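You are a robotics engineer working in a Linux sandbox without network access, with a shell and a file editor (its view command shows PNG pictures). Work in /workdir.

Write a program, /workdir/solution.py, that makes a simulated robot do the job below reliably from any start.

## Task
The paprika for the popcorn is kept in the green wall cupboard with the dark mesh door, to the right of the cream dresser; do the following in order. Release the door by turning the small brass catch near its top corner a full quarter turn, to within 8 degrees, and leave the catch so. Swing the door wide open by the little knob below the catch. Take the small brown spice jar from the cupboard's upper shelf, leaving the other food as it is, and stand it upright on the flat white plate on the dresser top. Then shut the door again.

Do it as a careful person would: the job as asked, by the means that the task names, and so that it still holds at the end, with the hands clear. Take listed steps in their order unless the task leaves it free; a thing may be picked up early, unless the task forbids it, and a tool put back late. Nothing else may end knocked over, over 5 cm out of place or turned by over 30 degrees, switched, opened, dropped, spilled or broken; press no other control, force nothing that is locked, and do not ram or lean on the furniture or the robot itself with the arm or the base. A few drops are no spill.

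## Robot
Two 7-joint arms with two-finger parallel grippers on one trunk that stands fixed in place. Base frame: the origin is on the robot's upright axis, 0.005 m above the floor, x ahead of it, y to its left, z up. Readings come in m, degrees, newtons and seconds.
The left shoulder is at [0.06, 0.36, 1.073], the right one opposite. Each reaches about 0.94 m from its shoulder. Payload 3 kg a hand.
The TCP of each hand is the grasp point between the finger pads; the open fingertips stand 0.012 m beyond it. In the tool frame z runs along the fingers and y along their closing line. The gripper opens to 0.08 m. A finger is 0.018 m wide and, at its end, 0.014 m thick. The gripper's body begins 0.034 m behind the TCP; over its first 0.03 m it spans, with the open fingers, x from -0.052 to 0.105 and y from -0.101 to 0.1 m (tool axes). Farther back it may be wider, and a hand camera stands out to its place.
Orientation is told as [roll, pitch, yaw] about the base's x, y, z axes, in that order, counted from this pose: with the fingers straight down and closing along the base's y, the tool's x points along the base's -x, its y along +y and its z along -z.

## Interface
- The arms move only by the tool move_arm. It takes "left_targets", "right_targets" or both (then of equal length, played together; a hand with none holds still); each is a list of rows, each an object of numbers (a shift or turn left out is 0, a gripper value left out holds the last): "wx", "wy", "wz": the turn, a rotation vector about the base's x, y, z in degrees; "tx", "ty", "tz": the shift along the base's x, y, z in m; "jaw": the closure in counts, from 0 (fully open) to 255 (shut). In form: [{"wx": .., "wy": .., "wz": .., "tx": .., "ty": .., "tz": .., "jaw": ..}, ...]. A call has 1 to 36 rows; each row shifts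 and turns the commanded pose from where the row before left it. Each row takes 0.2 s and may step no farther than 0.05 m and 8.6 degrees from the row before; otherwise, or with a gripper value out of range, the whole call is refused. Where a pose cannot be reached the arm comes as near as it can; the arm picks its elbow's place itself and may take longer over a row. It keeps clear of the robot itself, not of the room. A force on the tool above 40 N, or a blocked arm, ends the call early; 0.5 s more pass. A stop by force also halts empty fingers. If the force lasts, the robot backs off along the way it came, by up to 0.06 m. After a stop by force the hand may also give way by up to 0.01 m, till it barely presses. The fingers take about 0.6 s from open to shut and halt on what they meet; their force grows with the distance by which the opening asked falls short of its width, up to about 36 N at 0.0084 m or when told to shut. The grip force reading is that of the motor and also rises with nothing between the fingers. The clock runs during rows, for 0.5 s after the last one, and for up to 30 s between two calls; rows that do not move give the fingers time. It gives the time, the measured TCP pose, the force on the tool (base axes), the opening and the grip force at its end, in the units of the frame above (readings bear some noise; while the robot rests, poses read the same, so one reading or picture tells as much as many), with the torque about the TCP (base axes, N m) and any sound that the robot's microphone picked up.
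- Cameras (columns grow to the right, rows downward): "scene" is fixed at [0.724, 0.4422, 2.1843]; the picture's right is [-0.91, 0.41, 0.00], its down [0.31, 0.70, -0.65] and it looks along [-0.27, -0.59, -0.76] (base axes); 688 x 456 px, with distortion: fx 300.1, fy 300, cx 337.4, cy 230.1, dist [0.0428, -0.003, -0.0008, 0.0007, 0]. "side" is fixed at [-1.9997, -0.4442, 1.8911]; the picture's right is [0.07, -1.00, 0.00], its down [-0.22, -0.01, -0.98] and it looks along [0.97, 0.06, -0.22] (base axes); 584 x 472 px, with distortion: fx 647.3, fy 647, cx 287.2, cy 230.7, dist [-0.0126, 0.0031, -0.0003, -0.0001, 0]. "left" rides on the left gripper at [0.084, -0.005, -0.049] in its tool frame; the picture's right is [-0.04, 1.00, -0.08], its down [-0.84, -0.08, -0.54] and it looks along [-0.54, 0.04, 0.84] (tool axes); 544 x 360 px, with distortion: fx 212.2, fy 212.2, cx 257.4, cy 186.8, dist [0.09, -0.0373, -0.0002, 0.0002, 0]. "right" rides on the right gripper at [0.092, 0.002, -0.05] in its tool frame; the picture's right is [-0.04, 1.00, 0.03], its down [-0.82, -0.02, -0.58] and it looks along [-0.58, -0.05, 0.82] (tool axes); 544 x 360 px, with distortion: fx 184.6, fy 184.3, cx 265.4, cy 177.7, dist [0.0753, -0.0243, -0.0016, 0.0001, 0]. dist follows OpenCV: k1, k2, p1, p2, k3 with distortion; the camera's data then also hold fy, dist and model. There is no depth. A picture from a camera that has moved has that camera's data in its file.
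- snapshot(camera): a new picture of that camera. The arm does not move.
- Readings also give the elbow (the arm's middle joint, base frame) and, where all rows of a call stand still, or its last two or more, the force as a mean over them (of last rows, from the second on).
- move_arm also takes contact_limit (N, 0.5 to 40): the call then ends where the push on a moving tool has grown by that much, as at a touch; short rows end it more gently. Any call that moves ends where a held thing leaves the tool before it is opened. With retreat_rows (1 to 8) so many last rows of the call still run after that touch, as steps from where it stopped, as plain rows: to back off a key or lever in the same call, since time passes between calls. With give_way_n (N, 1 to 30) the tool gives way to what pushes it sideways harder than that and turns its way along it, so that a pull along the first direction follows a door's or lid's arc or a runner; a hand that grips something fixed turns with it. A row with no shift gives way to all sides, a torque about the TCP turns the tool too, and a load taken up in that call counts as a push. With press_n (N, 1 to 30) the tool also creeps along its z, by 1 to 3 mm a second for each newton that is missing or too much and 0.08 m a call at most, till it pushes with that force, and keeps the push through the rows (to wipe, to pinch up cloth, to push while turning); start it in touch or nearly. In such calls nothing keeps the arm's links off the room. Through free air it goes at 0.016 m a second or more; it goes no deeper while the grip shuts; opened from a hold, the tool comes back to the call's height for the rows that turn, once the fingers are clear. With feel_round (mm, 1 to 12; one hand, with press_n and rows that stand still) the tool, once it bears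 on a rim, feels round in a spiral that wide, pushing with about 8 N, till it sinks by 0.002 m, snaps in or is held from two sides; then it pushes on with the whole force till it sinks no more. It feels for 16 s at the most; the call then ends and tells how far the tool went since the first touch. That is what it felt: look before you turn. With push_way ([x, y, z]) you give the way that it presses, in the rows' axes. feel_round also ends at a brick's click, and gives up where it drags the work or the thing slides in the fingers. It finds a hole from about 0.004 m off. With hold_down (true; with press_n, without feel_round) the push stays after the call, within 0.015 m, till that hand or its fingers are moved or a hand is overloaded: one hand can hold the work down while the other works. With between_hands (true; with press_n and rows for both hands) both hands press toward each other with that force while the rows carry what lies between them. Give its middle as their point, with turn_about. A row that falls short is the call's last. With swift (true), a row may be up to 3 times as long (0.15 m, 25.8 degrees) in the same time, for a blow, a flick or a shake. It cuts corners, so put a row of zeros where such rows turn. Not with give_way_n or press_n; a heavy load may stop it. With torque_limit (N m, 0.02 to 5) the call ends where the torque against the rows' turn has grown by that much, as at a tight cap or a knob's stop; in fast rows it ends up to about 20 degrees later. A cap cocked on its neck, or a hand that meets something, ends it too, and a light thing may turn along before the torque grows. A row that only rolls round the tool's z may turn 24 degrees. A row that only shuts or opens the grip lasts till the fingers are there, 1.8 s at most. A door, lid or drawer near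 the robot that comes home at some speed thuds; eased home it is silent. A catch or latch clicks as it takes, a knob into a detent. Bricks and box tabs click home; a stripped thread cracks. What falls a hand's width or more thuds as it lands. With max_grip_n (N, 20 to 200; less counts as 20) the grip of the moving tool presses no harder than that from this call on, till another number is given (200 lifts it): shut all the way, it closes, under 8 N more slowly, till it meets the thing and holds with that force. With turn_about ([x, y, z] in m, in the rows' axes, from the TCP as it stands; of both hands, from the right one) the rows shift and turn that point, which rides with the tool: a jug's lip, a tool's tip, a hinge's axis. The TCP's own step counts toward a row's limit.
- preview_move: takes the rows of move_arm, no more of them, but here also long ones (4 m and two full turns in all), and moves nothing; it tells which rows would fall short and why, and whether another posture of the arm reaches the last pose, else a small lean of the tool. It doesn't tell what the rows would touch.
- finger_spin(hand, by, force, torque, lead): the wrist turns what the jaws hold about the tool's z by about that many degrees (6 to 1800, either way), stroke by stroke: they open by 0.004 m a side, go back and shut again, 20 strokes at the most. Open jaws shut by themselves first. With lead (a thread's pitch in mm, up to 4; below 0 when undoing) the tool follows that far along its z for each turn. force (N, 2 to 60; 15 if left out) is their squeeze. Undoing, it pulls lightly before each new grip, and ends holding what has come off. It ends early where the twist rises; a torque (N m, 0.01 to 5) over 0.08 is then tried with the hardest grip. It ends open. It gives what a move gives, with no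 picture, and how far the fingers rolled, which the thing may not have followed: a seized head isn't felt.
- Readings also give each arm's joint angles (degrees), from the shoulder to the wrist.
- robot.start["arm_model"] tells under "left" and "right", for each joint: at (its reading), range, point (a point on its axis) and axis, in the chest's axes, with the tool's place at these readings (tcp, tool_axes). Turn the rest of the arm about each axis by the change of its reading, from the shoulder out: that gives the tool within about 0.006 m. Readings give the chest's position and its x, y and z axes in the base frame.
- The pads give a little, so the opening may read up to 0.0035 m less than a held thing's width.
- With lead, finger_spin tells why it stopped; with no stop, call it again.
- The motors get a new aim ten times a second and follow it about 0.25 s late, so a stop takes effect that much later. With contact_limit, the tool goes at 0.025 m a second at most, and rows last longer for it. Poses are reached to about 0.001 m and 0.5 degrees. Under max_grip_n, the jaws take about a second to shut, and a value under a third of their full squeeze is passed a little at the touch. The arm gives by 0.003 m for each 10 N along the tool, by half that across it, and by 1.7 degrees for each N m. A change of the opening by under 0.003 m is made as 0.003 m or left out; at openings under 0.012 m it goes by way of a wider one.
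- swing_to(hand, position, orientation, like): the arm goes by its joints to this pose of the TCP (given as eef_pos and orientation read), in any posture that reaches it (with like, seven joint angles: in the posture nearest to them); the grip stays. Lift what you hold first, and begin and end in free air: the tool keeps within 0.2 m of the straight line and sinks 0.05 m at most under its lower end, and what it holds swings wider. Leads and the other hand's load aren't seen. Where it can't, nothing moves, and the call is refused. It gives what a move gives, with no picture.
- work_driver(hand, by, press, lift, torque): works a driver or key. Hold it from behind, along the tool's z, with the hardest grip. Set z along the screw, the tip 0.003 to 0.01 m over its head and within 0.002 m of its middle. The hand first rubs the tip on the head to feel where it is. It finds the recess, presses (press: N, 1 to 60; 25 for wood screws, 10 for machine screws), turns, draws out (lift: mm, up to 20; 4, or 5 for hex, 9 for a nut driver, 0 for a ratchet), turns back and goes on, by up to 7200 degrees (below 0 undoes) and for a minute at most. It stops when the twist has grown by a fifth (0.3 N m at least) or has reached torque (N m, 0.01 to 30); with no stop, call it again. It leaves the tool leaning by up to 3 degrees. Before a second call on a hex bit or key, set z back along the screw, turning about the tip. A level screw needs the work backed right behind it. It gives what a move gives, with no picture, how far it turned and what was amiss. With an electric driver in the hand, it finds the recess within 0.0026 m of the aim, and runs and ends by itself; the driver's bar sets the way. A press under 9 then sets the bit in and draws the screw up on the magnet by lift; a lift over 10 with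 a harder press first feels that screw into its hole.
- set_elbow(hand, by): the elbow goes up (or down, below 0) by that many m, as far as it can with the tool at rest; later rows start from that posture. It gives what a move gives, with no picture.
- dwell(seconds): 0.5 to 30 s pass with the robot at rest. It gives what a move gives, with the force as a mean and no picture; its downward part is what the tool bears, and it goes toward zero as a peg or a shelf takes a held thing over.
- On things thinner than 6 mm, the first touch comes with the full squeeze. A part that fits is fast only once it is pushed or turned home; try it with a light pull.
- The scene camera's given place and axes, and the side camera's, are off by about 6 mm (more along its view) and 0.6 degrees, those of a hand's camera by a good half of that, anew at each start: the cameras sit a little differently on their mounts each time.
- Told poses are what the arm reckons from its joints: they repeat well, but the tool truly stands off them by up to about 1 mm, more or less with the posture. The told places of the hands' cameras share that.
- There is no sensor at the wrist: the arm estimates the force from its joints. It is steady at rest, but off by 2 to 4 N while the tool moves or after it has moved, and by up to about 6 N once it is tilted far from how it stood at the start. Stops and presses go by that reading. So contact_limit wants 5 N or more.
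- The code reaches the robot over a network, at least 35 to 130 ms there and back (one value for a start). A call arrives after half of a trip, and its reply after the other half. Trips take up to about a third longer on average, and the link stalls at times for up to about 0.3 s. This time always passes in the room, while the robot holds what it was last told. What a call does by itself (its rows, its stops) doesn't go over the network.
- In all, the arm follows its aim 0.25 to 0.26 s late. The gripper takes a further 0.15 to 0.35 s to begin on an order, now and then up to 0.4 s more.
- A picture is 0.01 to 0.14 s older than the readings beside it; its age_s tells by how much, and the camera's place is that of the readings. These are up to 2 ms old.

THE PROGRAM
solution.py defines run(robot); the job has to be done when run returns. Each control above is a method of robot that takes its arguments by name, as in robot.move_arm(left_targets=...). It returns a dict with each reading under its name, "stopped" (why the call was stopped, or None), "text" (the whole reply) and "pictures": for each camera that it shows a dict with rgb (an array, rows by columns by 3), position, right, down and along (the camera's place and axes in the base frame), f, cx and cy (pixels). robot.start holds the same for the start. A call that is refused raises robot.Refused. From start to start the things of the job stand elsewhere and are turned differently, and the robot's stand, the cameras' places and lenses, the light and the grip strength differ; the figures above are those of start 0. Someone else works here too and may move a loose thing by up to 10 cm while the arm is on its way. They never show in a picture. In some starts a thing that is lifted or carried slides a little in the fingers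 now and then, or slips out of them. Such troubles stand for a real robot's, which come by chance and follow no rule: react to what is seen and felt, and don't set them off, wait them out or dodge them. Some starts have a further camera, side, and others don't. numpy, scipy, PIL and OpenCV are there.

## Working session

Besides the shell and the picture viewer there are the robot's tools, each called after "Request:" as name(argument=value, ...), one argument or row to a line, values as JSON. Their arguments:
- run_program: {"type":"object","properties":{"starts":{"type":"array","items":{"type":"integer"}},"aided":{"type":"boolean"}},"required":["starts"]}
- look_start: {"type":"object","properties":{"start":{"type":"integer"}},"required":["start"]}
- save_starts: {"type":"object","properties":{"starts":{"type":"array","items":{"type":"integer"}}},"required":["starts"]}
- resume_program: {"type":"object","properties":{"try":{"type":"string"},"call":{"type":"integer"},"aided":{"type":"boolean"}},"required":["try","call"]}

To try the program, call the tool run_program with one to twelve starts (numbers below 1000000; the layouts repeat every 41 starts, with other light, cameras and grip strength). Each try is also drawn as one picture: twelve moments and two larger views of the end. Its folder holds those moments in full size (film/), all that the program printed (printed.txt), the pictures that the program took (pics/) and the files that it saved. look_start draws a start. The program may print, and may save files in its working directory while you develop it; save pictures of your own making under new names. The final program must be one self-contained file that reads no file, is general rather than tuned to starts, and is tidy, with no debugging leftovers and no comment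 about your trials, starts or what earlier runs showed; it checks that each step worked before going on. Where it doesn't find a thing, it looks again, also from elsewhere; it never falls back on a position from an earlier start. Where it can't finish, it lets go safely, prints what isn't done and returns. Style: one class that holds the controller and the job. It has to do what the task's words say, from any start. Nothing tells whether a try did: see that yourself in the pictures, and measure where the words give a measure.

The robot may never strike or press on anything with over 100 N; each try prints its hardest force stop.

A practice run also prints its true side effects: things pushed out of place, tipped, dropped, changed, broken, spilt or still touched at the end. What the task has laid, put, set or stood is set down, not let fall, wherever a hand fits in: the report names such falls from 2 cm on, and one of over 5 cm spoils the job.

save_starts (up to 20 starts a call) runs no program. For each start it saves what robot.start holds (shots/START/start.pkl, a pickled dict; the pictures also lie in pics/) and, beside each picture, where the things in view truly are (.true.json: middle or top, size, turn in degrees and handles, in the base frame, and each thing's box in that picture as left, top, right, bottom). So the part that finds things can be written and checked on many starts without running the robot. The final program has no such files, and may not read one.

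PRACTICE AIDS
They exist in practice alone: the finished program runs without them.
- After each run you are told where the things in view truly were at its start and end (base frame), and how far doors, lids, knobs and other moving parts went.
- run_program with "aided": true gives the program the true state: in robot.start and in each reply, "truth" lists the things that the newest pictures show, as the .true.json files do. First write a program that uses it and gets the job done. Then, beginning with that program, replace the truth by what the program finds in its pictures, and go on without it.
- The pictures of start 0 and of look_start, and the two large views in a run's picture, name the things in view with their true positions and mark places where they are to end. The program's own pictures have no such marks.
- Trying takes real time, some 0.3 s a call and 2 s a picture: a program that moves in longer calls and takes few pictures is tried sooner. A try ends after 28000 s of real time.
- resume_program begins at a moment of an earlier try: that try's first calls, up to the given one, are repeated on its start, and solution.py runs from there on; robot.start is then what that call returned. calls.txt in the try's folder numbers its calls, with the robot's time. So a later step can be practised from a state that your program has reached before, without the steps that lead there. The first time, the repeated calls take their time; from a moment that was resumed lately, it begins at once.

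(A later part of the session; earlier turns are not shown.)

```bash
cd /workdir && cat src/b_pic.py src/c_ctrl.py src/d_route.py
```

```text
# A view is a picture's dict with its colours as floats and its camera's axes as a matrix.

def project(view, points):
    """Pixels of base-frame points, and whether each lies in the picture."""
    local = (points - view["position"]) @ view["axes"]
    x, y = np.moveaxis(local[..., :2] / np.maximum(local[..., 2:], 1e-4), -1, 0)
    k1, k2, p1, p2, k3 = view["dist"]
    r = x * x + y * y
    bulge = 1 + r * (k1 + r * (k2 + r * k3))
    u = view["cx"] + view["f"] * (x * bulge + 2 * p1 * x * y + p2 * (r + 2 * x * x))
    v = view["cy"] + view["fy"] * (y * bulge + 2 * p2 * x * y + p1 * (r + 2 * y * y))
    rows, columns = view["rgb"].shape[:2]
    unfolded = (r < 12) & (1 + r * (3 * k1 + 5 * k2 * r) > 0.3)
    return np.stack([u, v], -1), unfolded & (u > 2) & (v > 2) & (u < columns - 3) & (v < rows - 3)


def past_hand(view, points):
    """Whether the camera sees each point past its own hand's fingers and palm."""
    clear = np.ones(points.shape[:-1], bool)
    if "hand" not in view:
        return clear
    position, rotation, gap = view["hand"]
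    eye, local = (view["position"] - position) @ rotation, (points - position) @ rotation
    for face in (0.012, -0.012):
        share = (eye[0] - face) / np.maximum(eye[0] - local[..., 0], 1e-6)
        _, y, z = np.moveaxis(eye + share[..., None] * (local - eye), -1, 0)
        out = np.abs(y) - gap / 2
        finger = (z < 0.016) & (out > -0.003) & (out < 0.028 - 0.6 * z)
        clear &= (share > 1) | ~(finger | (z < -0.022))
    return clear


def sample(image, pixels):
    """An image's values between its pixels."""
    u, v = (np.clip(pixels[..., k], 0, image.shape[1 - k] - 1.001) for k in (0, 1))
    column, row = u.astype(int), v.astype(int)
    u, v = (u - column)[..., None], (v - row)[..., None]
    return ((image[row, column] * (1 - u) + image[row, column + 1] * u) * (1 - v)
            + (image[row + 1, column] * (1 - u) + image[row + 1, column + 1] * u) * v)


def colours(view, points):
    """Logarithms of red, green and blue at points, and whether the camera sees each."""
    pixels, seen = project(view, points)
    return sample(view["log"], pixels), seen & past_hand(view, points)


def steps(view, outline, width):
    """The change of colour from outside an outline to inside, so many pixels each way; 0 where unseen.

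    An outline is its points, its direction at each, and roughly the way out.
    """
    points, tangents, outward = outline
    rays = points - view["position"]
    across = unit(np.cross(tangents, rays)) * np.linalg.norm(rays, axis=-1, keepdims=True) * width / view["f"]
    across *= np.sign((across * outward).sum(-1, keepdims=True))
    (inner, outer), seen = colours(view, np.array([points - across, points + across]))
    return (inner - outer) * seen.all(0)[..., None]


def soft(values, scale=0.25):
    return values / np.hypot(values, scale)


def straight_edges(edges, origin, axes):
    """The outline of a part's straight edges, for each of many turns of the part."""
    start, end, inward = np.moveaxis(edges[:, :, None], 1, 0)
    local = np.broadcast_arrays(start + np.linspace(0, 1, 20)[:, None] * (end - start), end - start, -inward)
    points, tangents, outward = np.einsum("nij,okj->onki", axes, np.reshape(local, (3, -1, 3)))
    return origin + points, tangents, outward


def circle(centre, first, second, angles):
    """The outline of circles, given by two radii at right angles, at these angles in rad."""
    cos, sin = np.cos(angles)[..., None], np.sin(angles)[..., None]
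    outward = cos * first[..., None, :] + sin * second[..., None, :]
    tangents = cos * second[..., None, :] - sin * first[..., None, :]
    return np.array(np.broadcast_arrays(centre[..., None, :] + outward, tangents, outward))


def jar_outlines(view, foot, axis, radius):
    """For jars with these feet, axes and radii: the outlines of the body, the lid's lower edge and its top."""
    axis, radius = np.broadcast_to(axis, foot.shape), np.reshape(radius, (-1, 1))
    aside = np.cross(axis, view["position"] - foot)
    limb = np.arccos(np.minimum(radius / np.linalg.norm(aside, axis=1, keepdims=True), 0.9))
    aside, up = unit(aside) * radius, axis * radius * JAR_HEIGHT
    front = np.cross(aside, axis)
    flanks = np.concatenate([circle(foot + level * up, 0.96 * front, 0.96 * aside, limb * [-1, 1])
                             for level in np.linspace(0.1, 0.68, 6)], 2)
    flanks[1] = axis[:, None]
    bottom = circle(foot + 0.02 * up, 0.93 * front, 0.93 * aside, limb * np.linspace(-0.8, 0.8, 7))
    collar = circle(foot + 0.8 * up, 0.89 * front, 0.89 * aside, limb * np.linspace(-0.7, 0.7, 7))
    collar[2] *= -1
    lid = circle(foot + up, 0.885 * front, 0.885 * aside, np.linspace(-3, 3, 20))
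    return np.concatenate([flanks, bottom], 2), collar, lid


def jar_match(view, foot, radius):
    """How well upright jars on these feet match a view: a red body under a grey lid."""
    body, collar, lid = (steps(view, outline, 1.5) for outline in jar_outlines(view, foot, UP, radius))
    redder = soft(np.hstack([body, collar]) @ RED)
    return (redder.mean(1) + soft(np.linalg.norm(np.hstack([body, collar, lid]), axis=2), 0.6).mean(1)) / 2


def jar_redness(view, foot, radius):
    """How much redder than their surroundings upright jars on these feet would be in a view."""
    aside = unit(np.cross(UP, view["position"] - foot)) * np.reshape(radius, (-1, 1))
    levels = [foot + np.multiply.outer(level * JAR_HEIGHT * radius, UP) for level in (0.08, 0.3, 0.5, 0.62, 0.72)]
    on = np.hstack([circle(level, np.cross(aside, UP), aside, np.linspace(-0.7, 0.7, 4))[0] for level in levels])
    off = np.stack([level + side * aside for level in levels for side in (-1.5, 1.5)], 1)
    (inner, seen), (outer, _) = colours(view, on), colours(view, off)
    return ((inner @ RED - 0.7 * (outer @ RED).mean(1, keepdims=True)) * seen).mean(1)


def find_edge(view, line, inward, reach):
    """Where the green paint ends, across a line of points, looking so many pixels each way.

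    Gives the pixels found, the line's normals there, and each point's weight.
    """
    pixels, seen = project(view, line)
    along = unit(np.gradient(pixels, axis=0) + 1e-9)
    normals = along[:, ::-1] * [1, -1]
    normals *= np.sign(((project(view, line + 0.002 * inward)[0] - pixels) * normals).sum(1))[:, None]
    offsets = np.arange(-reach, reach + 0.01, 0.1)
    across = pixels[:, None] + offsets[:, None] * normals[:, None]
    profile = np.mean([sample(view["rgb"], across + k * along[:, None]) for k in range(-3, 4)], 0) @ [-0.5, 1, 0]
    slope = ndimage.gaussian_filter1d(profile, 8, axis=1, order=1, mode="nearest")
    best = slope.argmax(1)
    seen &= past_hand(view, line) & (best > 4) & (best < len(offsets) - 5)
    return pixels + offsets[best, None] * normals, normals, seen * np.clip(slope.max(1) / 0.3, 0, 1)


class PaprikaJob:
    """The controller of the right arm, its perception and the steps of the job."""

    def __init__(self, robot):
        self.robot = robot
        self.rng = np.random.default_rng(0)
        self.low, self.high = np.radians(robot.start["arm_model"]["right"]["range"]).T
        self.reading = robot.start
        self.aim = self.pose()
        chains = [chain_of_balls(*capsule) for _, *capsule in BULK]
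        self.balls = np.vstack(chains)
        self.ball_frame = np.repeat([capsule[0] for capsule in BULK], [len(c) for c in chains])
        near, far = np.meshgrid(self.ball_frame, self.ball_frame, indexing="ij")
        may_meet = (near <= 1) & (far >= 5) | (near <= 4) & (far == 7)
        self.ball_pairs = np.where(may_meet, self.balls[:, 3] + self.balls[:, 3:], -np.inf)
        self.hinge = self.axes = None      # the cupboard frame, once found
        self.door_views = []               # the views of the shut door that it is fitted to
        self.door = 0.0                    # the door's opening angle
        self.food = None                   # for each cell of the shelf, how far the other food is
        self.jar = None                    # (x, y, radius, height) while the jar stands on the shelf
        self.jar_size = None               # (radius, height) of the jar, once gripped
        self.grasp = None                  # the posture in which the hand took the jar
        self.held = None                   # (foot, axis) of the held jar, tool frame
        self.load = np.zeros((0, 4))       # balls round the held jar, tool frame
        picture, (position, rotation) = robot.start["pictures"]["right"], self.pose()
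        self.camera = ((picture["position"] - position) @ rotation,
                       rotation.T @ np.column_stack([picture["right"], picture["down"], picture["along"]]))
        self.mount = np.zeros(6)           # the camera's shift and turn from where it is told to be

    # ---------------------------------------------------------------- readings and moves

    def pose(self, hand="right"):
        rotation = Rotation.from_euler("xyz", self.reading[hand + "_orientation"], degrees=True)
        return np.array(self.reading[hand + "_eef_pos"]), rotation.as_matrix() @ FINGERS_DOWN

    def joints(self):
        return np.radians(self.reading["right_joint angles"])

    def gap(self):
        return self.reading["right_finger_gap"]

    def play(self, poses, step=0.03, degrees=6.0, **options):
        """Move the tool straight from pose to pose. Tells whether it got to the last one."""
        rows = []
        for position, rotation in poses:
            shift, twist = position - self.aim[0], np.degrees(turn_between(self.aim[1], rotation))
            count = int(max(np.linalg.norm(shift) / step, np.linalg.norm(twist) / degrees)) + 1
            values = (np.r_[shift, twist] / count).tolist()
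            rows += [dict(zip(("tx", "ty", "tz", "wx", "wy", "wz"), values))] * count
            self.aim = position, rotation
        for first in range(0, len(rows), 36):
            self.reading = self.robot.move_arm(right_targets=rows[first:first + 36], **options)
            if self.reading["stopped"]:
                break
        position, rotation = self.pose()
        arrived = (not self.reading["stopped"] and np.linalg.norm(position - self.aim[0]) < 0.012
                   and np.linalg.norm(turn_between(rotation, self.aim[1])) < 0.1)
        if not arrived:
            self.aim = position, rotation
        return arrived

    def shift(self, by, step=0.02, **options):
        return self.play([(self.aim[0] + by, self.aim[1])], step, **options)

    def set_gap(self, gap, squeeze=200):
        jaw = int(round(255 * (1 - np.clip(gap / 0.08, 0, 1))))
        self.reading = self.robot.move_arm(right_targets=[{"jaw": jaw}, {"tx": 0}, {"tx": 0}], max_grip_n=squeeze)

    def set_elbow_like(self, q):
        """Bring the elbow to the height that it has in this posture, with the tool at rest."""
        by = arm_frames(q)[0][0, 3, 2] - self.reading["right_elbow"][2]
        if abs(by) > 0.0015:
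            self.reading = self.robot.set_elbow(hand="right", by=float(by + ELBOW_SLACK * np.sign(by)))
            self.aim = self.pose()
            return not self.reading["stopped"]
        return True

    # ---------------------------------------------------------------- the arm's model

    def to_base(self, points):
        return self.hinge + np.asarray(points) @ self.axes.T

    def to_cupboard(self, points):
        return (points - self.hinge) @ self.axes

    def solve(self, q, position, rotation, rounds):
        """Least-motion inverse kinematics, as the arm itself follows rows. Gives (q, reached)."""
        q = np.atleast_2d(q)
        for left in range(rounds, -1, -1):
            origins, axes = arm_frames(q)
            error = np.c_[position - origins[:, 7], turn_between(axes[:, 7], rotation)]
            if left:
                slope = jacobian(origins, axes)
                across = slope.transpose(0, 2, 1)
                change = (across @ np.linalg.solve(slope @ across + 1e-4 * np.eye(6), error[..., None]))[..., 0]
                change /= np.maximum(1, np.abs(change).max(1, keepdims=True) / 0.4)
                q = np.clip(q + change, self.low, self.high)
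        return q, np.linalg.norm(error, axis=1) < 1e-3

    def postures(self, positions, rotations, seeds):
        """Many postures for each of some tool poses. Gives them and each one's pose number."""
        positions = np.broadcast_to(positions, (len(rotations), 3))
        which = np.repeat(np.arange(len(positions)), seeds)
        q = self.rng.uniform(self.low, self.high, (len(which), 7))
        q[::seeds] = self.joints()
        q, reached = self.solve(q, positions[which], rotations[which], 25)
        return q[reached], which[reached]

    def bulk(self, q, working=False):
        """Centres (postures, balls, 3) and radii of the balls that fill the arm, its fingers and their load."""
        origins, axes = arm_frames(q)
        finger = FINGER + [0, self.gap() / 2, 0, 0]
        carried = np.zeros((0, 4)) if working else np.vstack([finger, finger * [1, -1, 1, 1], self.load])
        balls = np.vstack([self.balls, carried])
        frame = np.r_[self.ball_frame, np.full(len(carried), 7)]
        return origins[:, frame] + np.einsum("nsij,sj->nsi", axes[:, frame], balls[:, :3]), balls[:, 3]

    def from_case(self, points, radii):
        """How far the arm's balls are from the cupboard and its contents.

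        In there the hand is placed more exactly than the links, so its distances count double.
        """
        nearest = box_distance(points, CASE_BOXES) - radii
        if self.food is not None:
            inside = np.clip(points[..., :2], SHELF_GRID[0, -1], SHELF_GRID[-1, 0])
            aside = ndimage.map_coordinates(self.food, np.abs(inside).transpose(2, 0, 1) / SHELF_CELL, order=1)
            aside += np.linalg.norm(points[..., :2] - inside, axis=-1)
            above = points[..., 2] - SHELF_TOP - FOOD_RADIUS
            nearest = np.minimum(nearest, np.hypot(aside, above) - FOOD_RADIUS - radii)
            nearest[:, np.sum(self.ball_frame < 7):] *= 2
        if self.jar is not None:
            nearest = np.minimum(nearest, 4 * (cylinder_distance(points, self.jar) - radii))
        return nearest

    def distances(self, q, door=None, working=False):
        """How far each part of the arm is from all that it must not touch, for each posture.

        While working, the fingers and the fittings that they take are left out.
        """
        q = np.atleast_2d(q)
        points, radii = self.bulk(q, working)
        nearest = box_distance(points, ROBOT_BOXES) - radii
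        if self.hinge is None:
            nearest = np.minimum(nearest, box_distance(points, UNSEEN_BOXES) - radii)
        else:
            local = self.to_cupboard(points)
            on_door = local @ turn("z", self.door if door is None else door)
            parts = [(local, ROOM_BOXES), (on_door, DOOR_BOX)]
            if not working:
                parts += [(local, CATCH_BOX), (on_door, KNOB_BOX)]
            nearest = np.min([nearest, self.from_case(local, radii), *[box_distance(*part) - radii for part in parts]], 0)
        upper, lower = np.flatnonzero(self.ball_frame <= 4)[::2], np.flatnonzero(self.ball_frame >= 5)
        a, b = points[:, upper], points[:, lower]
        apart = np.sqrt(np.abs((a * a).sum(2)[:, :, None] + (b * b).sum(2)[:, None] - 2 * a @ b.transpose(0, 2, 1)))
        itself = (apart - self.ball_pairs[np.ix_(upper, lower)]).min((1, 2))
        limits = 0.4 * np.minimum(q - self.low, self.high - q)
        stretch = 0.4 * (q[:, 3] - np.radians(35))
        upright = np.ones(len(q)) if self.held is None else 0.3 * (tool_poses(q)[1][:, 2] @ self.held[1] - 0.7)
        return np.c_[nearest, itself, limits, stretch, upright]

    def strain(self, q):
        """A cost for joints near their limits, where the arm shifts its elbow by itself."""
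        return 0.15 * (np.maximum(0, 0.45 - np.minimum(q - self.low, self.high - q)) ** 2).sum(1)

    def clearance(self, q, **state):
        q = np.atleast_2d(q)
        return np.concatenate([self.distances(q[k:k + 200], **state).min(1) for k in range(0, len(q), 200)] + [[]])

    def trace(self, q, poses, states, floor=0.0):
        """Follow tool poses from many postures at once.

        Gives the least clearance so far at each pose, (poses, postures), and the last postures.
        """
        q, worst, history = q.copy(), np.full(len(q), np.inf), []
        for (position, rotation), state in zip(poses, states):
            live = np.flatnonzero(worst > floor)
            if len(live):
                moved, reached = self.solve(q[live], np.broadcast_to(position, (len(q), 3))[live],
                                            np.broadcast_to(rotation, (len(q), 3, 3))[live], 4)
                reached &= np.abs(moved - q[live]).max(1) < 0.35
                worst[live] = np.minimum(worst[live], np.where(reached, self.clearance(moved, **state), -1))
                q[live] = moved
            history.append(worst.copy())
        return np.array(history), q

    def rehearse(self, move, low, high, rounds, enough=0.04):
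        """Breed the free choices of a move, and its postures, for the most room all along it.

        move(choices) gives the tool poses and the state at each. Gives the best choices, their
        postures at the first and the last pose, and the least clearance up to each pose.
        """
        choices = self.rng.uniform(low, high, (800, len(low)))
        q, which = self.postures(*move(choices)[0][0], 4)
        choices, kept = choices[which], None
        if not len(q):
            return choices, q, q, np.zeros((0, 1))
        for generation in range(rounds):
            room, last = self.trace(q, *move(choices), -0.02)
            pool = choices, q, last, room.T
            if kept:
                pool = [np.concatenate(pair) for pair in zip(kept, pool)]
            score = np.clip(pool[3], -0.02, enough + 0.01)
            best = np.argsort(-score[:, -1] - 0.3 * score.mean(1))[:40]
            kept = [part[best] for part in pool]
            if not len(best) or kept[3][:, -1].min() > enough:
                break
            first, second, third = self.rng.integers(len(best), size=(3, 300))
            spread = self.rng.uniform(0.1, 1, (300, 1)) * 0.93 ** generation
            jitter = self.rng.normal(0, 0.1, (300, len(low))) * np.subtract(high, low)
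            choices = np.clip(kept[0][first] + spread * (jitter + kept[0][second] - kept[0][third]), low, high)
            q, reached = self.solve(self.rng.normal(kept[1][first], 0.3 * spread), *move(choices)[0][0], 10)
            choices, q = np.vstack([kept[0][0], choices[reached]]), np.vstack([kept[1][0], q[reached]])
        return kept

    # ---------------------------------------------------------------- ways through free air
    # A way is an array of rows: seven joint angles, then 1 where the step to them is made
    # by set_elbow and 0 where it is made by the least joint motion, as move_arm makes it.

    def steer(self, starts, ends, needed, steps=70):
        """Head from each start for its end until something is too near. Gives ways and arrivals."""
        q, count = starts.copy(), len(starts)
        ways, length = np.zeros((count, steps, 8)), np.zeros(count, int)
        arrived, by_elbow, live = np.zeros(count, bool), np.zeros(count, bool), np.arange(count)
        for step in range(steps):
            idle, lift, mobility = self_motion(q[live])
            rest = ends[live] - q[live]
            along = (idle * rest).sum(1)
            across = np.linalg.norm(rest - along[:, None] * idle, axis=1)
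            arrived[live] = (across < 0.01) & (np.abs(along) < 0.05)
            elbow = (by_elbow[live] | (across < 0.04)) & (np.abs(lift) > 0.05)
            elbow &= np.abs(along) > np.where(by_elbow[live], 0.01, 0.05)
            change = np.zeros_like(rest)
            for halfway in (False, True):
                if halfway:
                    idle = self_motion(q[live] + change / 2)[0]
                part = (idle * rest).sum(1, keepdims=True) * idle
                change = np.where(elbow[:, None], part, rest - part)
                change /= np.maximum(1, np.maximum(sweep(change) / 0.03, np.abs(change).max(1) / 0.1))[:, None]
            moved = q[live] + change
            going = ~arrived[live] & (elbow | (across > 0.01)) & ((mobility > 0.025) | (step < 2))
            going[going] = self.clearance(moved[going]) > needed(moved[going])
            by_elbow[live] = elbow
            live = live[going]
            if not len(live):
                break
            q[live], length[live] = moved[going], step + 1
            ways[live, step] = np.c_[q[live], by_elbow[live]]
        return [way[:n] for way, n in zip(ways, length)], arrived

    @staticmethod
    def effort(way):
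        """The cost of a way up to each of its rows."""
        steps = np.diff(way, axis=0)
        return np.r_[0, np.cumsum(sweep(steps[:, :7]) + 0.05 * np.abs(steps[:, 7]))]

    def scatter(self, seeds):
        """Free postures round some seeds, half of them with the upper arm about upright."""
        q = np.clip(self.rng.normal(np.tile(seeds, (5, 1)), [1.5, .7, 1.5, .7, .5, .5, .5]), self.low, self.high)
        q[::2, 1] *= self.rng.uniform(-0.3, 0.2, len(q[::2]))
        return np.vstack([q[self.clearance(q) > 0.015], seeds])[:len(seeds)]

    def find_way(self, goals):
        """A way from here to one of the goals, by two random trees. Gives (way, goal number) or None.

        The margin that the way keeps shrinks for as long as none is found.
        """
        start = self.joints()
        ends = np.vstack([start, goals])
        at_ends = self.clearance(ends) - 0.004

        def needed(q):
            past_door = np.minimum(1, 0.4 + 1.2 * np.abs(q[:, 1])) if self.door > 45 else 1
            return np.minimum(margin * past_door, (at_ends + 0.12 * sweep(q[:, None] - ends)).min(1))

        def extend(tree, targets, steps):
            tips = np.array([way[-1, :7] for way in tree])
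            nearest = np.linalg.norm(targets[:, None] - tips, axis=2).argmin(1)
            ways, arrived = self.steer(tips[nearest], targets, needed, steps)
            whole = [np.vstack([tree[k], way]) for k, way in zip(nearest, ways)]
            for way, added in zip(whole, ways):
                tree.extend(way[:len(way) - cut] for cut in range(1, len(added), 6))
            return whole, arrived

        trees = [np.r_[start, 0][None]], [np.r_[goal, 0][None] for goal in goals]
        side, branches = 1, list(trees[1])
        for margin in np.geomspace(0.05, 0.018, 300):
            met, arrived = extend(trees[1 - side], np.array([way[-1, :7] for way in branches]), 70)
            if arrived.any():
                break
            side = 1 - side
            seeds = np.array([trees[side][k][-1, :7] for k in self.rng.integers(len(trees[side]), size=32)])
            branches, _ = extend(trees[side], self.scatter(seeds), 30)
        else:
            return None
        joined = []
        for k in np.flatnonzero(arrived):
            out, back = (met[k], branches[k]) if side else (branches[k], met[k])
            joined.append((np.vstack([out, np.c_[back[-2::-1, :7], back[:0:-1, 7]]]), back[0, :7]))
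        way, goal = min(joined, key=lambda pair: self.effort(pair[0])[-1])
        return self.shorten(way, needed), int(sweep(goals - goal).argmin())

    def shorten(self, way, needed):
        for _ in range(10):
            effort = self.effort(way)
            first, last = np.sort(self.rng.integers(len(way), size=(2, 40)), axis=0)
            worth = effort[last] - effort[first] > sweep(way[last, :7] - way[first, :7]) + 0.15
            if not worth.any():
                break
            first, last = first[worth], last[worth]
            cuts, arrived = self.steer(way[first, :7], way[last, :7], needed)
            options = [np.vstack([way[:first[k] + 1], cuts[k], way[last[k] + 1:]]) for k in np.flatnonzero(arrived)]
            best = min(options, key=lambda option: self.effort(option)[-1], default=way)
            if self.effort(best)[-1] < effort[-1] - 0.08:
                way = best
        return way

    def follow(self, way):
        """Move along a way. Gives up, with the arm at rest, where the real posture would come too near."""
        breaks = np.union1d(np.flatnonzero(np.diff(way[1:, 7])) + 1, np.arange(24, len(way) - 4, 24))
        for piece in np.split(way[1:], breaks.astype(int)):
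            if not len(piece):
                continue
            if piece[0, 7]:
                if not self.set_elbow_like(piece[-1, :7]):
                    return False
                continue
            poses = list(zip(*tool_poses(piece[:, :7])))
            planned = min(self.clearance(np.vstack([self.joints(), piece[:, :7]])).min(), 0.04)
            expected = self.trace(self.joints()[None], poses, [{}] * len(poses), -1)[0][-1, 0]
            self.aim = self.pose()
            if expected < min(0.6 * planned, planned - 0.004) or not self.play(poses, 0.045, 8.0):
                return False
        return True

    def travel(self, goals):
        """Take the arm through free air to one of these postures. Gives that one's number."""
        for _ in range(8):
            found = len(goals) and self.find_way(goals)
            if found and self.follow(found[0]):
                origins, _ = arm_frames([goals[found[1]], self.joints()])
                if np.abs(origins[0] - origins[1]).max() < 0.015 and sweep(goals[found[1]] - self.joints()) < 0.07:
                    return found[1]
        raise RuntimeError("the arm found no free way")

    def best_postures(self, q, clearance, enough, count=40):
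        """Numbers of the postures with the most room, those that need the least travel first."""
        room = np.minimum(clearance, enough)
        good = np.flatnonzero((room > 0.004) & (room > 0.8 * room.max(initial=0)))
        return good[np.argsort(sweep(q[good] - self.joints()))[:count]]

    def go_to(self, position, rotation):
        """Take the tool through free air to a pose. Tells whether any posture reaches it."""
        q, _ = self.postures(position[None], rotation[None], 300)
        room = self.clearance(q)
        best = self.best_postures(q, room, 0.05)
        if not len(best):
            return False
        self.aim = start, heading = self.pose()
        twist = turn_between(heading, rotation)
        parts = np.linspace(0, 1, int(np.linalg.norm(position - start) / 0.02 + np.linalg.norm(twist) / 0.1) + 2)
        line = [(start + t * (position - start), Rotation.from_rotvec(t * twist).as_matrix() @ heading) for t in parts]
        straight = self.trace(self.joints()[None], line, [{}] * len(line))[0][:, 0]
        if straight[-1] < max(0.85 * min(0.045, straight[0], room[best].min()), 0.004):
            self.travel(q[best])
        return self.play([(position, rotation)])
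```

```bash
cd /workdir && cat src/g_see.py src/e_door.py src/x_log.py src/x_dev.py src/x_t6.py src/z_run.py; cat mk.sh sm.sh pr.sh hl.sh
```

```text
    # ---------------------------------------------------------------- looking

    def look(self, camera="right"):
        view = dict(self.robot.snapshot(camera=camera)["pictures"][camera])
        view.setdefault("fy", view["f"])
        view.setdefault("dist", np.zeros(5))
        view["rgb"] = np.asarray(view["rgb"], np.float32)
        view["log"] = np.log(cv2.GaussianBlur(view["rgb"], (0, 0), 0.8) + 4)
        view["told"] = np.array(view["position"]), np.column_stack([view["right"], view["down"], view["along"]])
        if camera in ("left", "right"):
            view["hand"] = *self.pose(camera), self.reading[camera + "_finger_gap"]
        return self.mounted(view, self.mount if camera == "right" else np.zeros(6))

    @staticmethod
    def mounted(view, mount):
        """The view with its camera shifted and turned on its bracket by so much."""
        position, axes = view["told"]
        return {**view, "position": position + axes @ mount[:3],
                "axes": axes @ Rotation.from_rotvec(mount[3:]).as_matrix()}

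    def look_from(self, eye, target, up=(0, 0, 1)):
        """Bring the hand's camera to a place and look at another. Gives a list of one view, or of none."""
        heading = axes_of(target - eye, up) @ turn("z", 90) @ self.camera[1].T
        rotation = axes_of(heading[:, 2], heading[:, 0])
        return [self.look()] if self.go_to(eye - rotation @ self.camera[0], rotation) else []

    def best_of(self, score, low, high, count):
        """The row of numbers between low and high that scores best, and its score."""
        rows = self.rng.uniform(low, high, (count, len(low)))
        scores = np.concatenate([score(part) for part in np.array_split(rows, count // 1000 + 1)])
        for spread in np.geomspace(0.05, 0.002, 25):
            best = np.argsort(-scores)[:30]
            first, second, third = rows[self.rng.choice(best, (3, 120))]
            jitter = self.rng.normal(0, spread, first.shape) * np.subtract(high, low)
            young = np.clip(first + self.rng.random((120, 1)) * (jitter + second - third), low, high)
            rows, scores = np.vstack([rows[best], young]), np.r_[scores[best], score(young)]
        return rows[scores.argmax()], scores.max()

    # ---------------------------------------------------------------- finding the cupboard

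    def spot_door(self, view):
        """Search a view for the shut door: a green frame, lighter than its mesh and than the wall."""
        edges = np.array([*DOOR_EDGES[:3], POST_EDGE, *MESH_EDGES])
        pairs = np.linspace(edges[:, 0], edges[:, 1], 10, axis=1) + np.multiply.outer([0.011, -0.011], edges[:, 2:])

        def score(places):
            points = np.einsum("nij,pekj->pekni", turn("z", places[:, 3]), pairs) + places[:, :3]
            pixels, seen = project(view, points)
            change = np.subtract(*sample(view["log"], pixels))
            greener, lighter = -change @ RED, change[..., 1]
            step = np.vstack([np.minimum(greener, lighter + 0.3)[:4], lighter[4:]])
            return (np.tanh(step / 0.25) * seen.all(0)).mean((0, 1))

        return self.best_of(score, [-0.05, -1.05, 1.12, -20], [0.6, -0.6, 1.28, 20], 30000)

    def fit_cupboard(self, views):
        """Fit the cupboard's place, and how the camera sits on its bracket, to the shut door's edges.

        Gives the share of the edges' points that agree with the fit.
        """
        def misses(x):
            shifted = [self.mounted(view, x[4:]) for view in views]
            found = [(project(shifted[k], x[:3] + line @ turn("z", x[3]).T)[0] - pixels) * normals * weight[:, None]
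                     for k, line, pixels, normals, weight in edges]
            return np.vstack(found).sum(1)

        def residuals(x):
            miss = misses(x)
            return np.r_[miss / (1 + (miss / (0.15 * reach)) ** 2) ** 0.4, x[4:] / MOUNT_PLAY]

        fit = np.r_[self.hinge, np.degrees(np.arctan2(self.axes[1, 0], self.axes[0, 0])), self.mount]
        for reach in (12, 6, 3):
            edges = []
            for k, view in enumerate(self.mounted(view, self.mount) for view in views):
                eye = self.to_cupboard(view["position"])
                post_shows = np.cross(DOOR_EDGES[3, 0] - eye, POST_EDGE[0] - eye)[2] > 0
                for start, end, inward in (*DOOR_EDGES[:3], POST_EDGE if post_shows else DOOR_EDGES[3]):
                    if (eye - start) @ inward > 0:
                        line = np.linspace(start, end, 40)
                        edges.append((k, line, *find_edge(view, self.to_base(line), self.axes @ inward, reach)))
            fit = optimize.least_squares(residuals, fit, x_scale="jac", max_nfev=12).x
            self.hinge, self.axes, self.mount = fit[:3], turn("z", fit[3]), fit[4:]
        used = np.concatenate([edge[-1] for edge in edges]) > 0.5
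        self.dbg=edges,misses(fit)
        return np.sum(used & (np.abs(misses(fit)) < 1)) / max(used.sum(), 100)

    def refit_cupboard(self, view):
        """Add a view of the shut door to the fit. Gives that view with the camera as now fitted."""
        self.door_views.append(view)
        self.fit_cupboard(self.door_views)
        return self.mounted(view, self.mount)

    def find_cupboard(self):
        """Look at the wall to the right until the door is found, and confirmed from nearer by."""
        position, rotation = self.pose()
        self.play([(np.maximum(position, DRAWN_IN), rotation)])
        for eye, target in WALL_VIEWS:
            self.hinge, self.mount = None, np.zeros(6)
            self.door_views = self.look_from(eye, target)
            place, match = self.spot_door(*self.door_views) if self.door_views else (None, 0)
            if match < 0.7:
                continue
            self.hinge, self.axes = place[:3], turn("z", place[3])
            if self.fit_cupboard(self.door_views) > 0.6:
                self.door_views += self.look_from(*self.to_base(DOOR_VIEW))
                if self.fit_cupboard(self.door_views) > 0.6:
                    return
        self.hinge = None
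        raise RuntimeError("the cupboard wasn't found")

    def catch_angle(self, view):
        """The angle at which both sides and the end of the brass bar show best in a view, and how well."""
        angles = np.arange(-10, 101)
        points, along, outward = straight_edges(CATCH_EDGES, self.to_base(CATCH), self.axes @ turn("y", angles))
        side_shows = ((view["position"] - points) * outward).sum(2, keepdims=True) > 0
        outline = points - side_shows * CATCH_THICK * self.axes[:, 1], along, outward
        width = 0.003 * view["f"] / np.linalg.norm(self.to_base(CATCH) - view["position"])
        sides = soft(steps(view, outline, width).std(2), 0.15).reshape(len(angles), 3, -1).mean(2)
        match = sides.prod(1) ** (1 / 3)
        return angles[match.argmax()], match.max()

    def door_angle(self, view):
        """The angle at which the door's knob and outline match a view best, and how well.

        The hinge may lie a little off its fitted place.
        """
        angles, slack = np.mgrid[-1:107:0.3, -0.006:0.0061:0.0015].reshape(2, -1)
        door = self.axes @ turn("z", angles)
        hinge = self.hinge + slack[:, None] * door[..., 0]
        rim = circle(hinge + door @ KNOB, 0.013 * door[..., 0], 0.013 * door[..., 2], np.linspace(-3, 3, 20))
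        greener = soft(-steps(view, straight_edges(DOOR_EDGES[1:], hinge[:, None], door), 3) @ RED)
        match = soft(steps(view, rim, 3) @ YELLOW).mean(1) + greener.sum(1) / np.maximum((greener != 0).sum(1), 20)
        return angles[match.argmax()], match.max() / 2

    def see_door(self, view, tolerance=3.0):
        """Check the door's angle in a view, or else from elsewhere. Tells whether it stands as was thought."""
        angle, match = self.door_angle(view)
        if match > 0.4 and abs(angle - self.door) < tolerance:
            return True
        for eye, target in SWING_VIEWS:
            if match > 0.4:
                break
            for view in self.look_from(*self.to_base([eye, target])):
                angle, match = self.door_angle(view)
        if match <= 0.4:
            raise RuntimeError("the door wasn't found")
        self.door = np.clip(angle, 0, DOOR_WIDE)
        return False

    # ---------------------------------------------------------------- finding the jar, the food and the plate

    def spot_jar(self, views, low, high, level):
        """Search a level patch of the cupboard frame for the upright jar. Gives (x, y, radius) or None."""
        def redness(rows):
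            feet = self.to_base(np.c_[rows, np.full(len(rows), level)])
            return np.mean([jar_redness(view, feet, JAR_RADII.mean()) for view in views], 0)

        place, red = self.best_of(redness, low, high, 4000)
        jar, match = self.fit_jar(views, place, level)
        self.dbg=red,match
        return jar if red > 0.2 and match > JAR_MATCH else None

    def fit_jar(self, views, near, level):
        """The (x, y, radius) with which the upright jar's outline matches best near a place, and how well."""
        def match(rows):
            feet = self.to_base(np.c_[rows[:, :2], np.full(len(rows), level)])
            return np.mean([jar_match(view, feet, rows[:, 2]) for view in views], 0)

        return self.best_of(match, [*(near - 0.015), JAR_RADII[0]], [*(near + 0.015), JAR_RADII[1]], 2000)

    def map_food(self, views):
        """Note the shelf's cells on which a ball as thick as a sausage shows no green in any view."""
        cells = np.dstack([SHELF_GRID, np.full(SHELF_GRID.shape[:2], SHELF_TOP)])
        points = cells + np.array([[0, 0, 0], [0, 0, .02], [-.014, 0, .02], [.014, 0, .02], [0, -.008, .032]])[:, None, None]
        taken, judged = np.abs(cells[..., 0] - 0.208) < 0.172, np.zeros(cells.shape[:2], bool)
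        back_wall = self.to_base(np.linspace([0.08, -0.29, 0.33], [0.34, -0.29, 0.37], 40))
        for view in views:
            eye = self.to_cupboard(view["position"])
            rays = eye + np.multiply.outer(np.linspace(0.3, 1.4, 50), points - eye)
            colour, seen = colours({**view, "log": cv2.GaussianBlur(view["log"], (0, 0), 1.0)}, self.to_base(points))
            seen &= cylinder_distance(rays, self.jar).min(0) > 0.004
            taken &= (~seen | (colour @ RED > np.median(colours(view, back_wall)[0] @ RED) + 0.18)).all(0)
            judged |= seen.all(0)
        taken = ndimage.binary_opening(taken & judged, np.ones((3, 2)))
        self.dbg=taken
        self.food = ndimage.distance_transform_edt(~taken) * SHELF_CELL if taken.any() else np.ones(taken.shape)

    def survey_shelf(self):
        """Find the jar and the other food on the upper shelf, in two views from different places."""
        views = []
        for eye, target in SHELF_VIEWS:
            views += self.look_from(*self.to_base([eye, target]))
            jar = self.spot_jar(views[-2:], *SHELF_RANGE, SHELF_TOP) if len(views) > 1 else None
            if jar is not None:
                self.jar = np.r_[jar, JAR_HEIGHT * jar[2]]
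                self.map_food(views[-2:])
                return
        raise RuntimeError("no jar stands on the upper shelf")

    def see_jar(self):
        """Look at the jar again, and note its place if all of it shows. Tells whether it is still about there."""
        view = self.look()
        shown = project(view, self.jar_foot() + np.outer(np.linspace(0, 1.1, 8), self.jar[3] * UP))[1].mean()
        jar, match = self.fit_jar([view], self.jar[:2], SHELF_TOP)
        there = match >= shown * JAR_MATCH and (shown < 1 or np.abs(jar[:2] - self.jar[:2]).max() < 0.013)
        if not there:
            jar = self.spot_jar([view], *SHELF_RANGE, SHELF_TOP)
        if jar is not None and (shown == 1 or not there):
            self.jar = np.r_[jar, JAR_HEIGHT * jar[2]]
        return there

    def jar_foot(self):
        return self.to_base(np.r_[self.jar[:2], SHELF_TOP])

    def fit_held_jar(self, view):
        """How the jar has slid and swung between the pads, by its lid. Gives its foot, its axis and the match."""
        def seats(rows):
            axis = Rotation.from_rotvec(rows[:, 2:] @ np.eye(3)[1:], degrees=True).apply(self.held[1])
            return (ahead + rows[:, :1]) * np.cross(axis, [0, 1, 0]) - rows[:, 1:2] * axis, axis

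        def match(rows):
            foot, axis = seats(rows)
            rim, _, outward = jar_outlines(view, position + foot @ rotation.T, axis @ rotation.T, self.jar_size[0])[2]
            (top, *sides), _ = colours(view, rim + np.multiply.outer([-0.3, -0.14, -0.06, 0.02], outward))
            deep, inner, outer = soft(np.linalg.norm(sides - top, axis=-1), 0.4)
            return (outer - np.maximum(deep, inner)).mean(1) - 0.1 * ((rows / [0.006, 1, 60, 30]) ** 2).sum(1)

        position, rotation, _ = view["hand"]
        ahead = self.held[0] @ np.cross(self.held[1], [0, 1, 0])
        best, score = self.best_of(match, [-0.008, 0.02, -30, -18], [0.008, 0.075, 30, 18], 12000)
        foot, axis = seats(best[None])
        return foot[0], axis[0], score

    def arm_mask(self, view):
        """An image that is 1 where the right arm or its load hides the room from a camera."""
        points, radii = self.bulk(self.joints())
        pixels, _ = project(view, points[0])
        depths = (points[0] - view["position"]) @ view["axes"][:, 2]
        mask = np.zeros((*view["rgb"].shape[:2], 1), np.uint8)
        for k in np.flatnonzero(depths > 0.5 * np.linalg.norm(points[0] - view["position"], axis=1) + radii / 2):
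            cv2.circle(mask, pixels[k].astype(int).tolist(), int(1.15 * view["f"] * radii[k] / depths[k]), 1, -1)
        return mask

    def spot_plate(self, view):
        """Search a view for the plate, a white disc on the wooden top. Gives its floor's middle and the match."""
        def match(rows):
            radii = rows[:, 3:]
            rim, _, outward = circle(self.to_base(rows[:, :3]), radii * [1, 0, 0], radii * [0, 1, 0],
                                     np.linspace(-3.08, 3.08, 48))
            (middle, inner, outer), seen = colours(view, rim + np.multiply.outer([-0.2, -0.06, 0.04], outward))
            seen = seen.all(0) & (sample(hidden, project(view, rim - 0.1 * outward)[0])[..., 0] < 0.5)
            whiter = outer @ YELLOW - np.maximum(inner @ YELLOW, middle @ YELLOW)
            return (soft(whiter) * seen).sum(1) / np.maximum(seen.sum(1), 24)

        hidden = self.arm_mask(view)
        plate, score = self.best_of(match, *PLATE_RANGE, 6000)
        return self.to_base(plate[:3] - [0, 0, PLATE_DEPTH]), score

    def find_plate(self):
        """The middle of the plate's floor, from the first camera that shows it well, else from the best; or None."""
        found, most = None, 0.38
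        for camera in ("left", "right", "scene"):
            plate, match = self.spot_plate(self.look(camera))
            if match > most:
                found, most = plate, match
            if most > 0.55:
                break
        return found

    # ---------------------------------------------------------------- the catch

    def release_door(self, angle=0.0):
        """Turn the catch, thought to stand at this angle, until it is seen at the quarter turn."""
        for _ in range(4):
            angle = self.turn_catch(angle)
            if angle >= CATCH_DONE:
                return
        raise RuntimeError("the catch didn't come to the quarter turn")

    def see_catch(self):
        angle, match = self.catch_angle(self.refit_cupboard(self.look()))
        if match < 0.6:
            pose = self.pose()
            for view in self.look_from(*self.to_base(CATCH_VIEW)):
                angle, match = self.catch_angle(self.refit_cupboard(view))
            if match < 0.6 or not self.go_to(*pose):
                raise RuntimeError("the catch wasn't found")
        return min(max(angle, 0), 90)

    def turn_catch(self, angle):
        """Pinch the catch's fin and roll it from this angle to its stop. Gives the angle seen at the end.

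        Where the catch is far, the hand leans towards the shoulder.
        """
        nearer = unit((self.to_cupboard(SHOULDER) - CATCH) * [1, 0, 1])
        along_fin = turn("y", np.linspace(angle, 92, 10)) @ [-1, 0, 0]

        def move(choices):
            arc = self.to_base(CATCH + [0, 0.006 + 0.012 * np.sin(np.radians(lean)), 0] + 0.014 * along_fin)
            pointing = unit([0, -1, 0] - np.tan(np.radians(lean)) * nearer)
            rolls = [self.axes @ axes_of(pointing, np.copysign(1, choices) * way) for way in along_fin]
            back = -0.05 * self.axes @ pointing
            poses = [(arc[0] + back, rolls[0]), *zip(arc, rolls), (arc[-1] + back, rolls[-1])]
            return poses, [{"working": True}] * len(poses)

        self.set_gap(0.03)
        for lean in range(0, 31, 3):
            choices, q, _, room = self.rehearse(move, [-1], [1], 3, 0.025)
            if room[:, -1].max(initial=0) > 0.02:
                break
        best = self.best_postures(q, room[:, -1], 0.04)
        choice = choices[best[self.travel(q[best])]]
        seen = self.see_catch()
        if abs(seen - angle) > 10 or seen >= CATCH_DONE:
            return seen
        (poses, _), led_home = move(choice), False
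        if self.approach(poses[:2]):
            self.set_gap(0)
            led_home = 0.003 < self.gap() < 0.02 and self.play(poses[2:-1], degrees=4) and 0.003 < self.gap() < 0.015
            self.set_gap(0.03)
        self.shift(poses[0][0] - poses[1][0])
        seen = self.see_catch()
        return 90 if led_home and seen > 75 else seen

    def approach(self, poses):
        """Creep up to a grip. A touch just short of it does no harm, and the hand eases off it."""
        if self.play(poses, 0.01, contact_limit=12):
            return True
        return np.linalg.norm(self.aim[0] - poses[-1][0]) < 0.006 and self.shift(-0.002 * self.aim[1][:, 2])

    # ---------------------------------------------------------------- the door

    def knob_pose(self, angle, grip, back=0.0):
        """The tool's pose on the knob with the door at this angle, or so far back from it.

        A grip is the roll about the knob's axis, the hand's lean, and the lean of the way back.
        """
        rolled = self.axes @ turn("z", angle) @ turn("y", grip[..., 0])
        rotation = rolled @ turn("z", -grip[..., 1]) @ axes_of([0, -1, 0], [-1, 0, 0])
        away = (rolled @ turn("z", -grip[..., 2]))[..., 1] if angle > 45 else -rotation[..., 2]
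        return self.to_base(turn("z", angle) @ KNOB) + back * away, rotation

    def plan_stroke(self, target):
        """Postures just before the knob, their grips, and how far to the target one stroke takes the door."""
        def move(grips):
            return ([self.knob_pose(angle, grips, back) for angle, back in steps],
                    [{"door": angle, "working": back < KNOB_BACK} for angle, back in steps])

        for share, needed in ((1, 0.025), (0.96, 0.02), (0.9, 0.02), (0.6, 0.015), (0.3, 0.0)):
            end = self.door + share * (target - self.door)
            narrow, wide = sorted((self.door, end))
            steps = [(a, 0) for a in np.linspace(wide, narrow, int((wide - narrow) / 4) + 2)]
            steps = [(wide, KNOB_BACK), (wide, KNOB_BACK / 2), *steps, (narrow, KNOB_BACK / 2), (narrow, KNOB_BACK)]
            grips, first, last, room = self.rehearse(move, [-190, 0, -50], [10, 45, 80], 10, 0.033)
            if room[:, -1].max(initial=0) > needed:
                break
        q = last if target > self.door else first
        best = self.best_postures(q, room[:, -1], 0.04)
        return q[best], grips[best], end

    def stroke_door(self, target):
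        """Take the knob and swing the door as far towards the target as one grip allows."""
        self.set_gap(0.055)
        q, grips, end = self.plan_stroke(target)
        grip = grips[self.travel(q)]
        view = self.look()
        if not self.see_door(view):
            return
        if self.door == 0:
            self.refit_cupboard(view)
        led = False
        if self.approach([self.knob_pose(self.door, grip, back) for back in (KNOB_BACK, 0)]):
            self.set_gap(0)
            led = 0.018 < self.gap() < 0.03 and self.swing_knob(grip, end)
            self.set_gap(0.055)
        self.shift(self.knob_pose(self.door, grip, KNOB_BACK)[0] - self.knob_pose(self.door, grip)[0])
        self.see_door(self.look(), 3.0 if led else 0.5)

    def swing_knob(self, grip, end):
        """Lead the gripped knob along its arc. Tells whether it stayed in the fingers.

        The door is eased up to its stop at either end.
        """
        last = np.clip(end, 4, DOOR_WIDE - 2)
        angles = np.linspace(self.door, last, int(abs(last - self.door) / 2) + 2)[1:]
        legs = [(leg, {}) for leg in np.array_split(angles, len(angles) // 9 + 1)]
        if end < 1:
            legs.append(([2, 0, -1.5], {"step": 0.003, "contact_limit": 18}))
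        elif end > DOOR_WIDE - 1:
            legs.append(([DOOR_WIDE + 1.2], {"step": 0.002, "contact_limit": 10}))
        for leg, options in legs:
            moved = self.play([self.knob_pose(angle, grip) for angle in leg], **options)
            if self.gap() < 0.015:
                return False
            x, y, _ = self.to_cupboard(self.pose()[0])
            angle = np.degrees(np.arctan2(y, x) - np.arctan2(KNOB[1], KNOB[0]))
            self.door = 0.0 if angle < (2.5 if "click" in self.reading["text"] else 0) else min(angle, DOOR_WIDE)
            if not moved:
                break
        return True

    def swing_door(self, target, tolerance):
        for _ in range(6):
            if abs(self.door - target) < tolerance:
                return
            self.stroke_door(target)
        if abs(self.door - target) >= tolerance:
            raise RuntimeError(f"the door stays at {self.door:.0f} degrees")


import pickle, time
np.set_printoptions(precision=4, suppress=True, linewidth=220)
class Spy:
    def __init__(s, robot):
        s.r = robot; s.start = robot.start; s.Refused = robot.Refused; s.n = 0; s.log = []; s.truth = {t['name']: t for t in robot.start.get('truth', [])}; s.all = robot.start.get('truth')
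    def __getattr__(s, name):
        def call(**k):
            d = {a: (len(b) if 'targets' in a else np.round(b).tolist() if a == 'like' else b) for a, b in k.items() if a not in ('hand', 'position', 'orientation')}
            try: a = getattr(s.r, name)(**k)
            except s.Refused as e:
                print('  REFUSED', name, d, e); raise
            s.n += 1
            if 'time_s' in a: s.log.append((name, k, {x: y for x, y in a.items() if x.startswith(('right','time','stop'))})); pickle.dump(s.log, open('log.pkl', 'wb'))
            if a.get('truth'): s.truth.update({t['name']: t for t in a['truth']}); s.all = a['truth']
            tr = [s.truth.get(n, {}).get('now') for n in ('meat safe catch', 'meat safe door')] if s.truth else ''
            if 'time_s' in a:
                extra = [l for l in a['text'].split('\n') if not l.startswith(('left', 'right', 'chest', 'time_s'))]
                print(f"  {s.n} {name[:5]} {list(d.values())} t{a['time_s']} p{a['right_eef_pos']} q{np.round(a['right_joint angles']).astype(int).tolist()} F{a['right_wrist_force']} T{a['right_wrist_torque']} g{a['right_finger_gap']}".replace(', ', ',').replace('.0,', ','), tr, *extra)
            elif name != 'snapshot': print('  ', s.n, name, a['text'])
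            return a
        return call

class Dev(PaprikaJob):
    n=0
    def look(s,camera='right'):
        import sys
        v=super().look(camera);names=[];f=sys._getframe(1)
        while f: names.append(f.f_code.co_name);f=f.f_back
        tags=dict(find_cupboard='V',see_catch='C',stroke_door='A',survey_shelf='S',see_jar='J',see_held_jar='H',find_plate='P',jar_stands_on='E',withdraw='W')
        tag=next((tags[n] for n in names if n in tags),'X')
        pic={k:x for k,x in v.items() if k not in('log','hand','axes','told')};pic['rgb']=v['rgb'].astype(np.uint8);pic['position']=v['told'][0]
        pickle.dump(dict(pic=pic,cam=camera,s={k:x for k,x in s.reading.items() if k!='pictures'},truth=s.robot.all,state={k:getattr(s,k) for k in('hinge','axes','mount','door','jar','held','jar_size','food')}),open(f'snap{s.n:02d}{tag}.pkl','wb'));s.n+=1
        if tag in'JH' and s.robot.truth: t=s.robot.truth['spice jar'];print('true jar',s.to_cupboard(np.array(t['centre'])),(np.array(t['centre'])-s.pose()[0])@s.pose()[1],t.get('tilt'))
        return v
def logged(name,show):
    f=getattr(PaprikaJob,name)
    def g(s,*a,**k):
        r=f(s,*a,**k);print(name,show(s,r));return r
    setattr(Dev,name,g)
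for n_,f_ in dict(spot_door=lambda s,r:r[1].round(2),fit_cupboard=lambda s,r:f'{r:.2f} {s.hinge} {s.mount*1000}',catch_angle=lambda s,r:np.round(r,2),door_angle=lambda s,r:f'{np.round(r,2)} {s.door:.1f}',
    spot_jar=lambda s,r:np.round(s.dbg,2),fit_jar=lambda s,r:np.r_[r],spot_plate=lambda s,r:f'{r[1]:.2f} {r[0]}',fit_held_jar=lambda s,r:f'{r[2]:.2f} foot {r[0]-s.held[0]} swing {np.degrees(np.arccos(r[1]@s.held[1])):.0f}',
    plan_way_in=lambda s,r:f'{s.clearance(r).min():.4f} {tool_poses(r[-1])[1][0,2]}',find_way=lambda s,r:r and s.effort(r[0])[-1].round(1)).items(): logged(n_,f_)
def run(robot):
    Dev(Spy(robot)).run();print('cpu',time.process_time());print(' '*2500)


def run(robot):
    PaprikaJob(robot).run()
cat src/a_head.py src/b_pic.py src/c_ctrl.py src/d_route.py src/g_see.py src/e_door.py src/f_jar.py src/x_log.py src/x_dev.py src/$1.py > solution.py
for r in runs/$1; do echo "== $r"; sh pr.sh ${r#runs/} 300 | grep -E 'Not done|leant|Error|REFUSED|stopped|heard|catch_angle|plan_way|fit_held|cpu|None' | grep -vE 'move_ \[[0-9]+,(18|10)\].*force on the tool ch' | sed 's/ p\[.*\] F/ F/; s/ T\[[^]]*\]//; s/  */ /g; s/(right hand): //; s/the force on the tool changed.*/force/; s/catch_angle/ca/; s/plan_way_in/pw/' | cut -c1-130 | tr '\n' ';'; echo; done
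sed 's/ t[0-9.]* / /; s/stops so far.*N //; s/; the commanded pose.*//; s/ *$//' runs/$1/printed.txt | cut -c1-${2:-200}
sed 's/ T\[[^]]*\]//; s/ q\[[^]]*\]//; s/ \[90.0, 10[45].[0-9]\]//; s/; the commanded.*//' runs/$1/printed.txt | grep -E ' g0.0(3[3-9]|4)|left the tool|fit_held' | grep -v set_e| sed 's/ move_//; s/ F\[[^]]*\]//' | cut -c1-110
```

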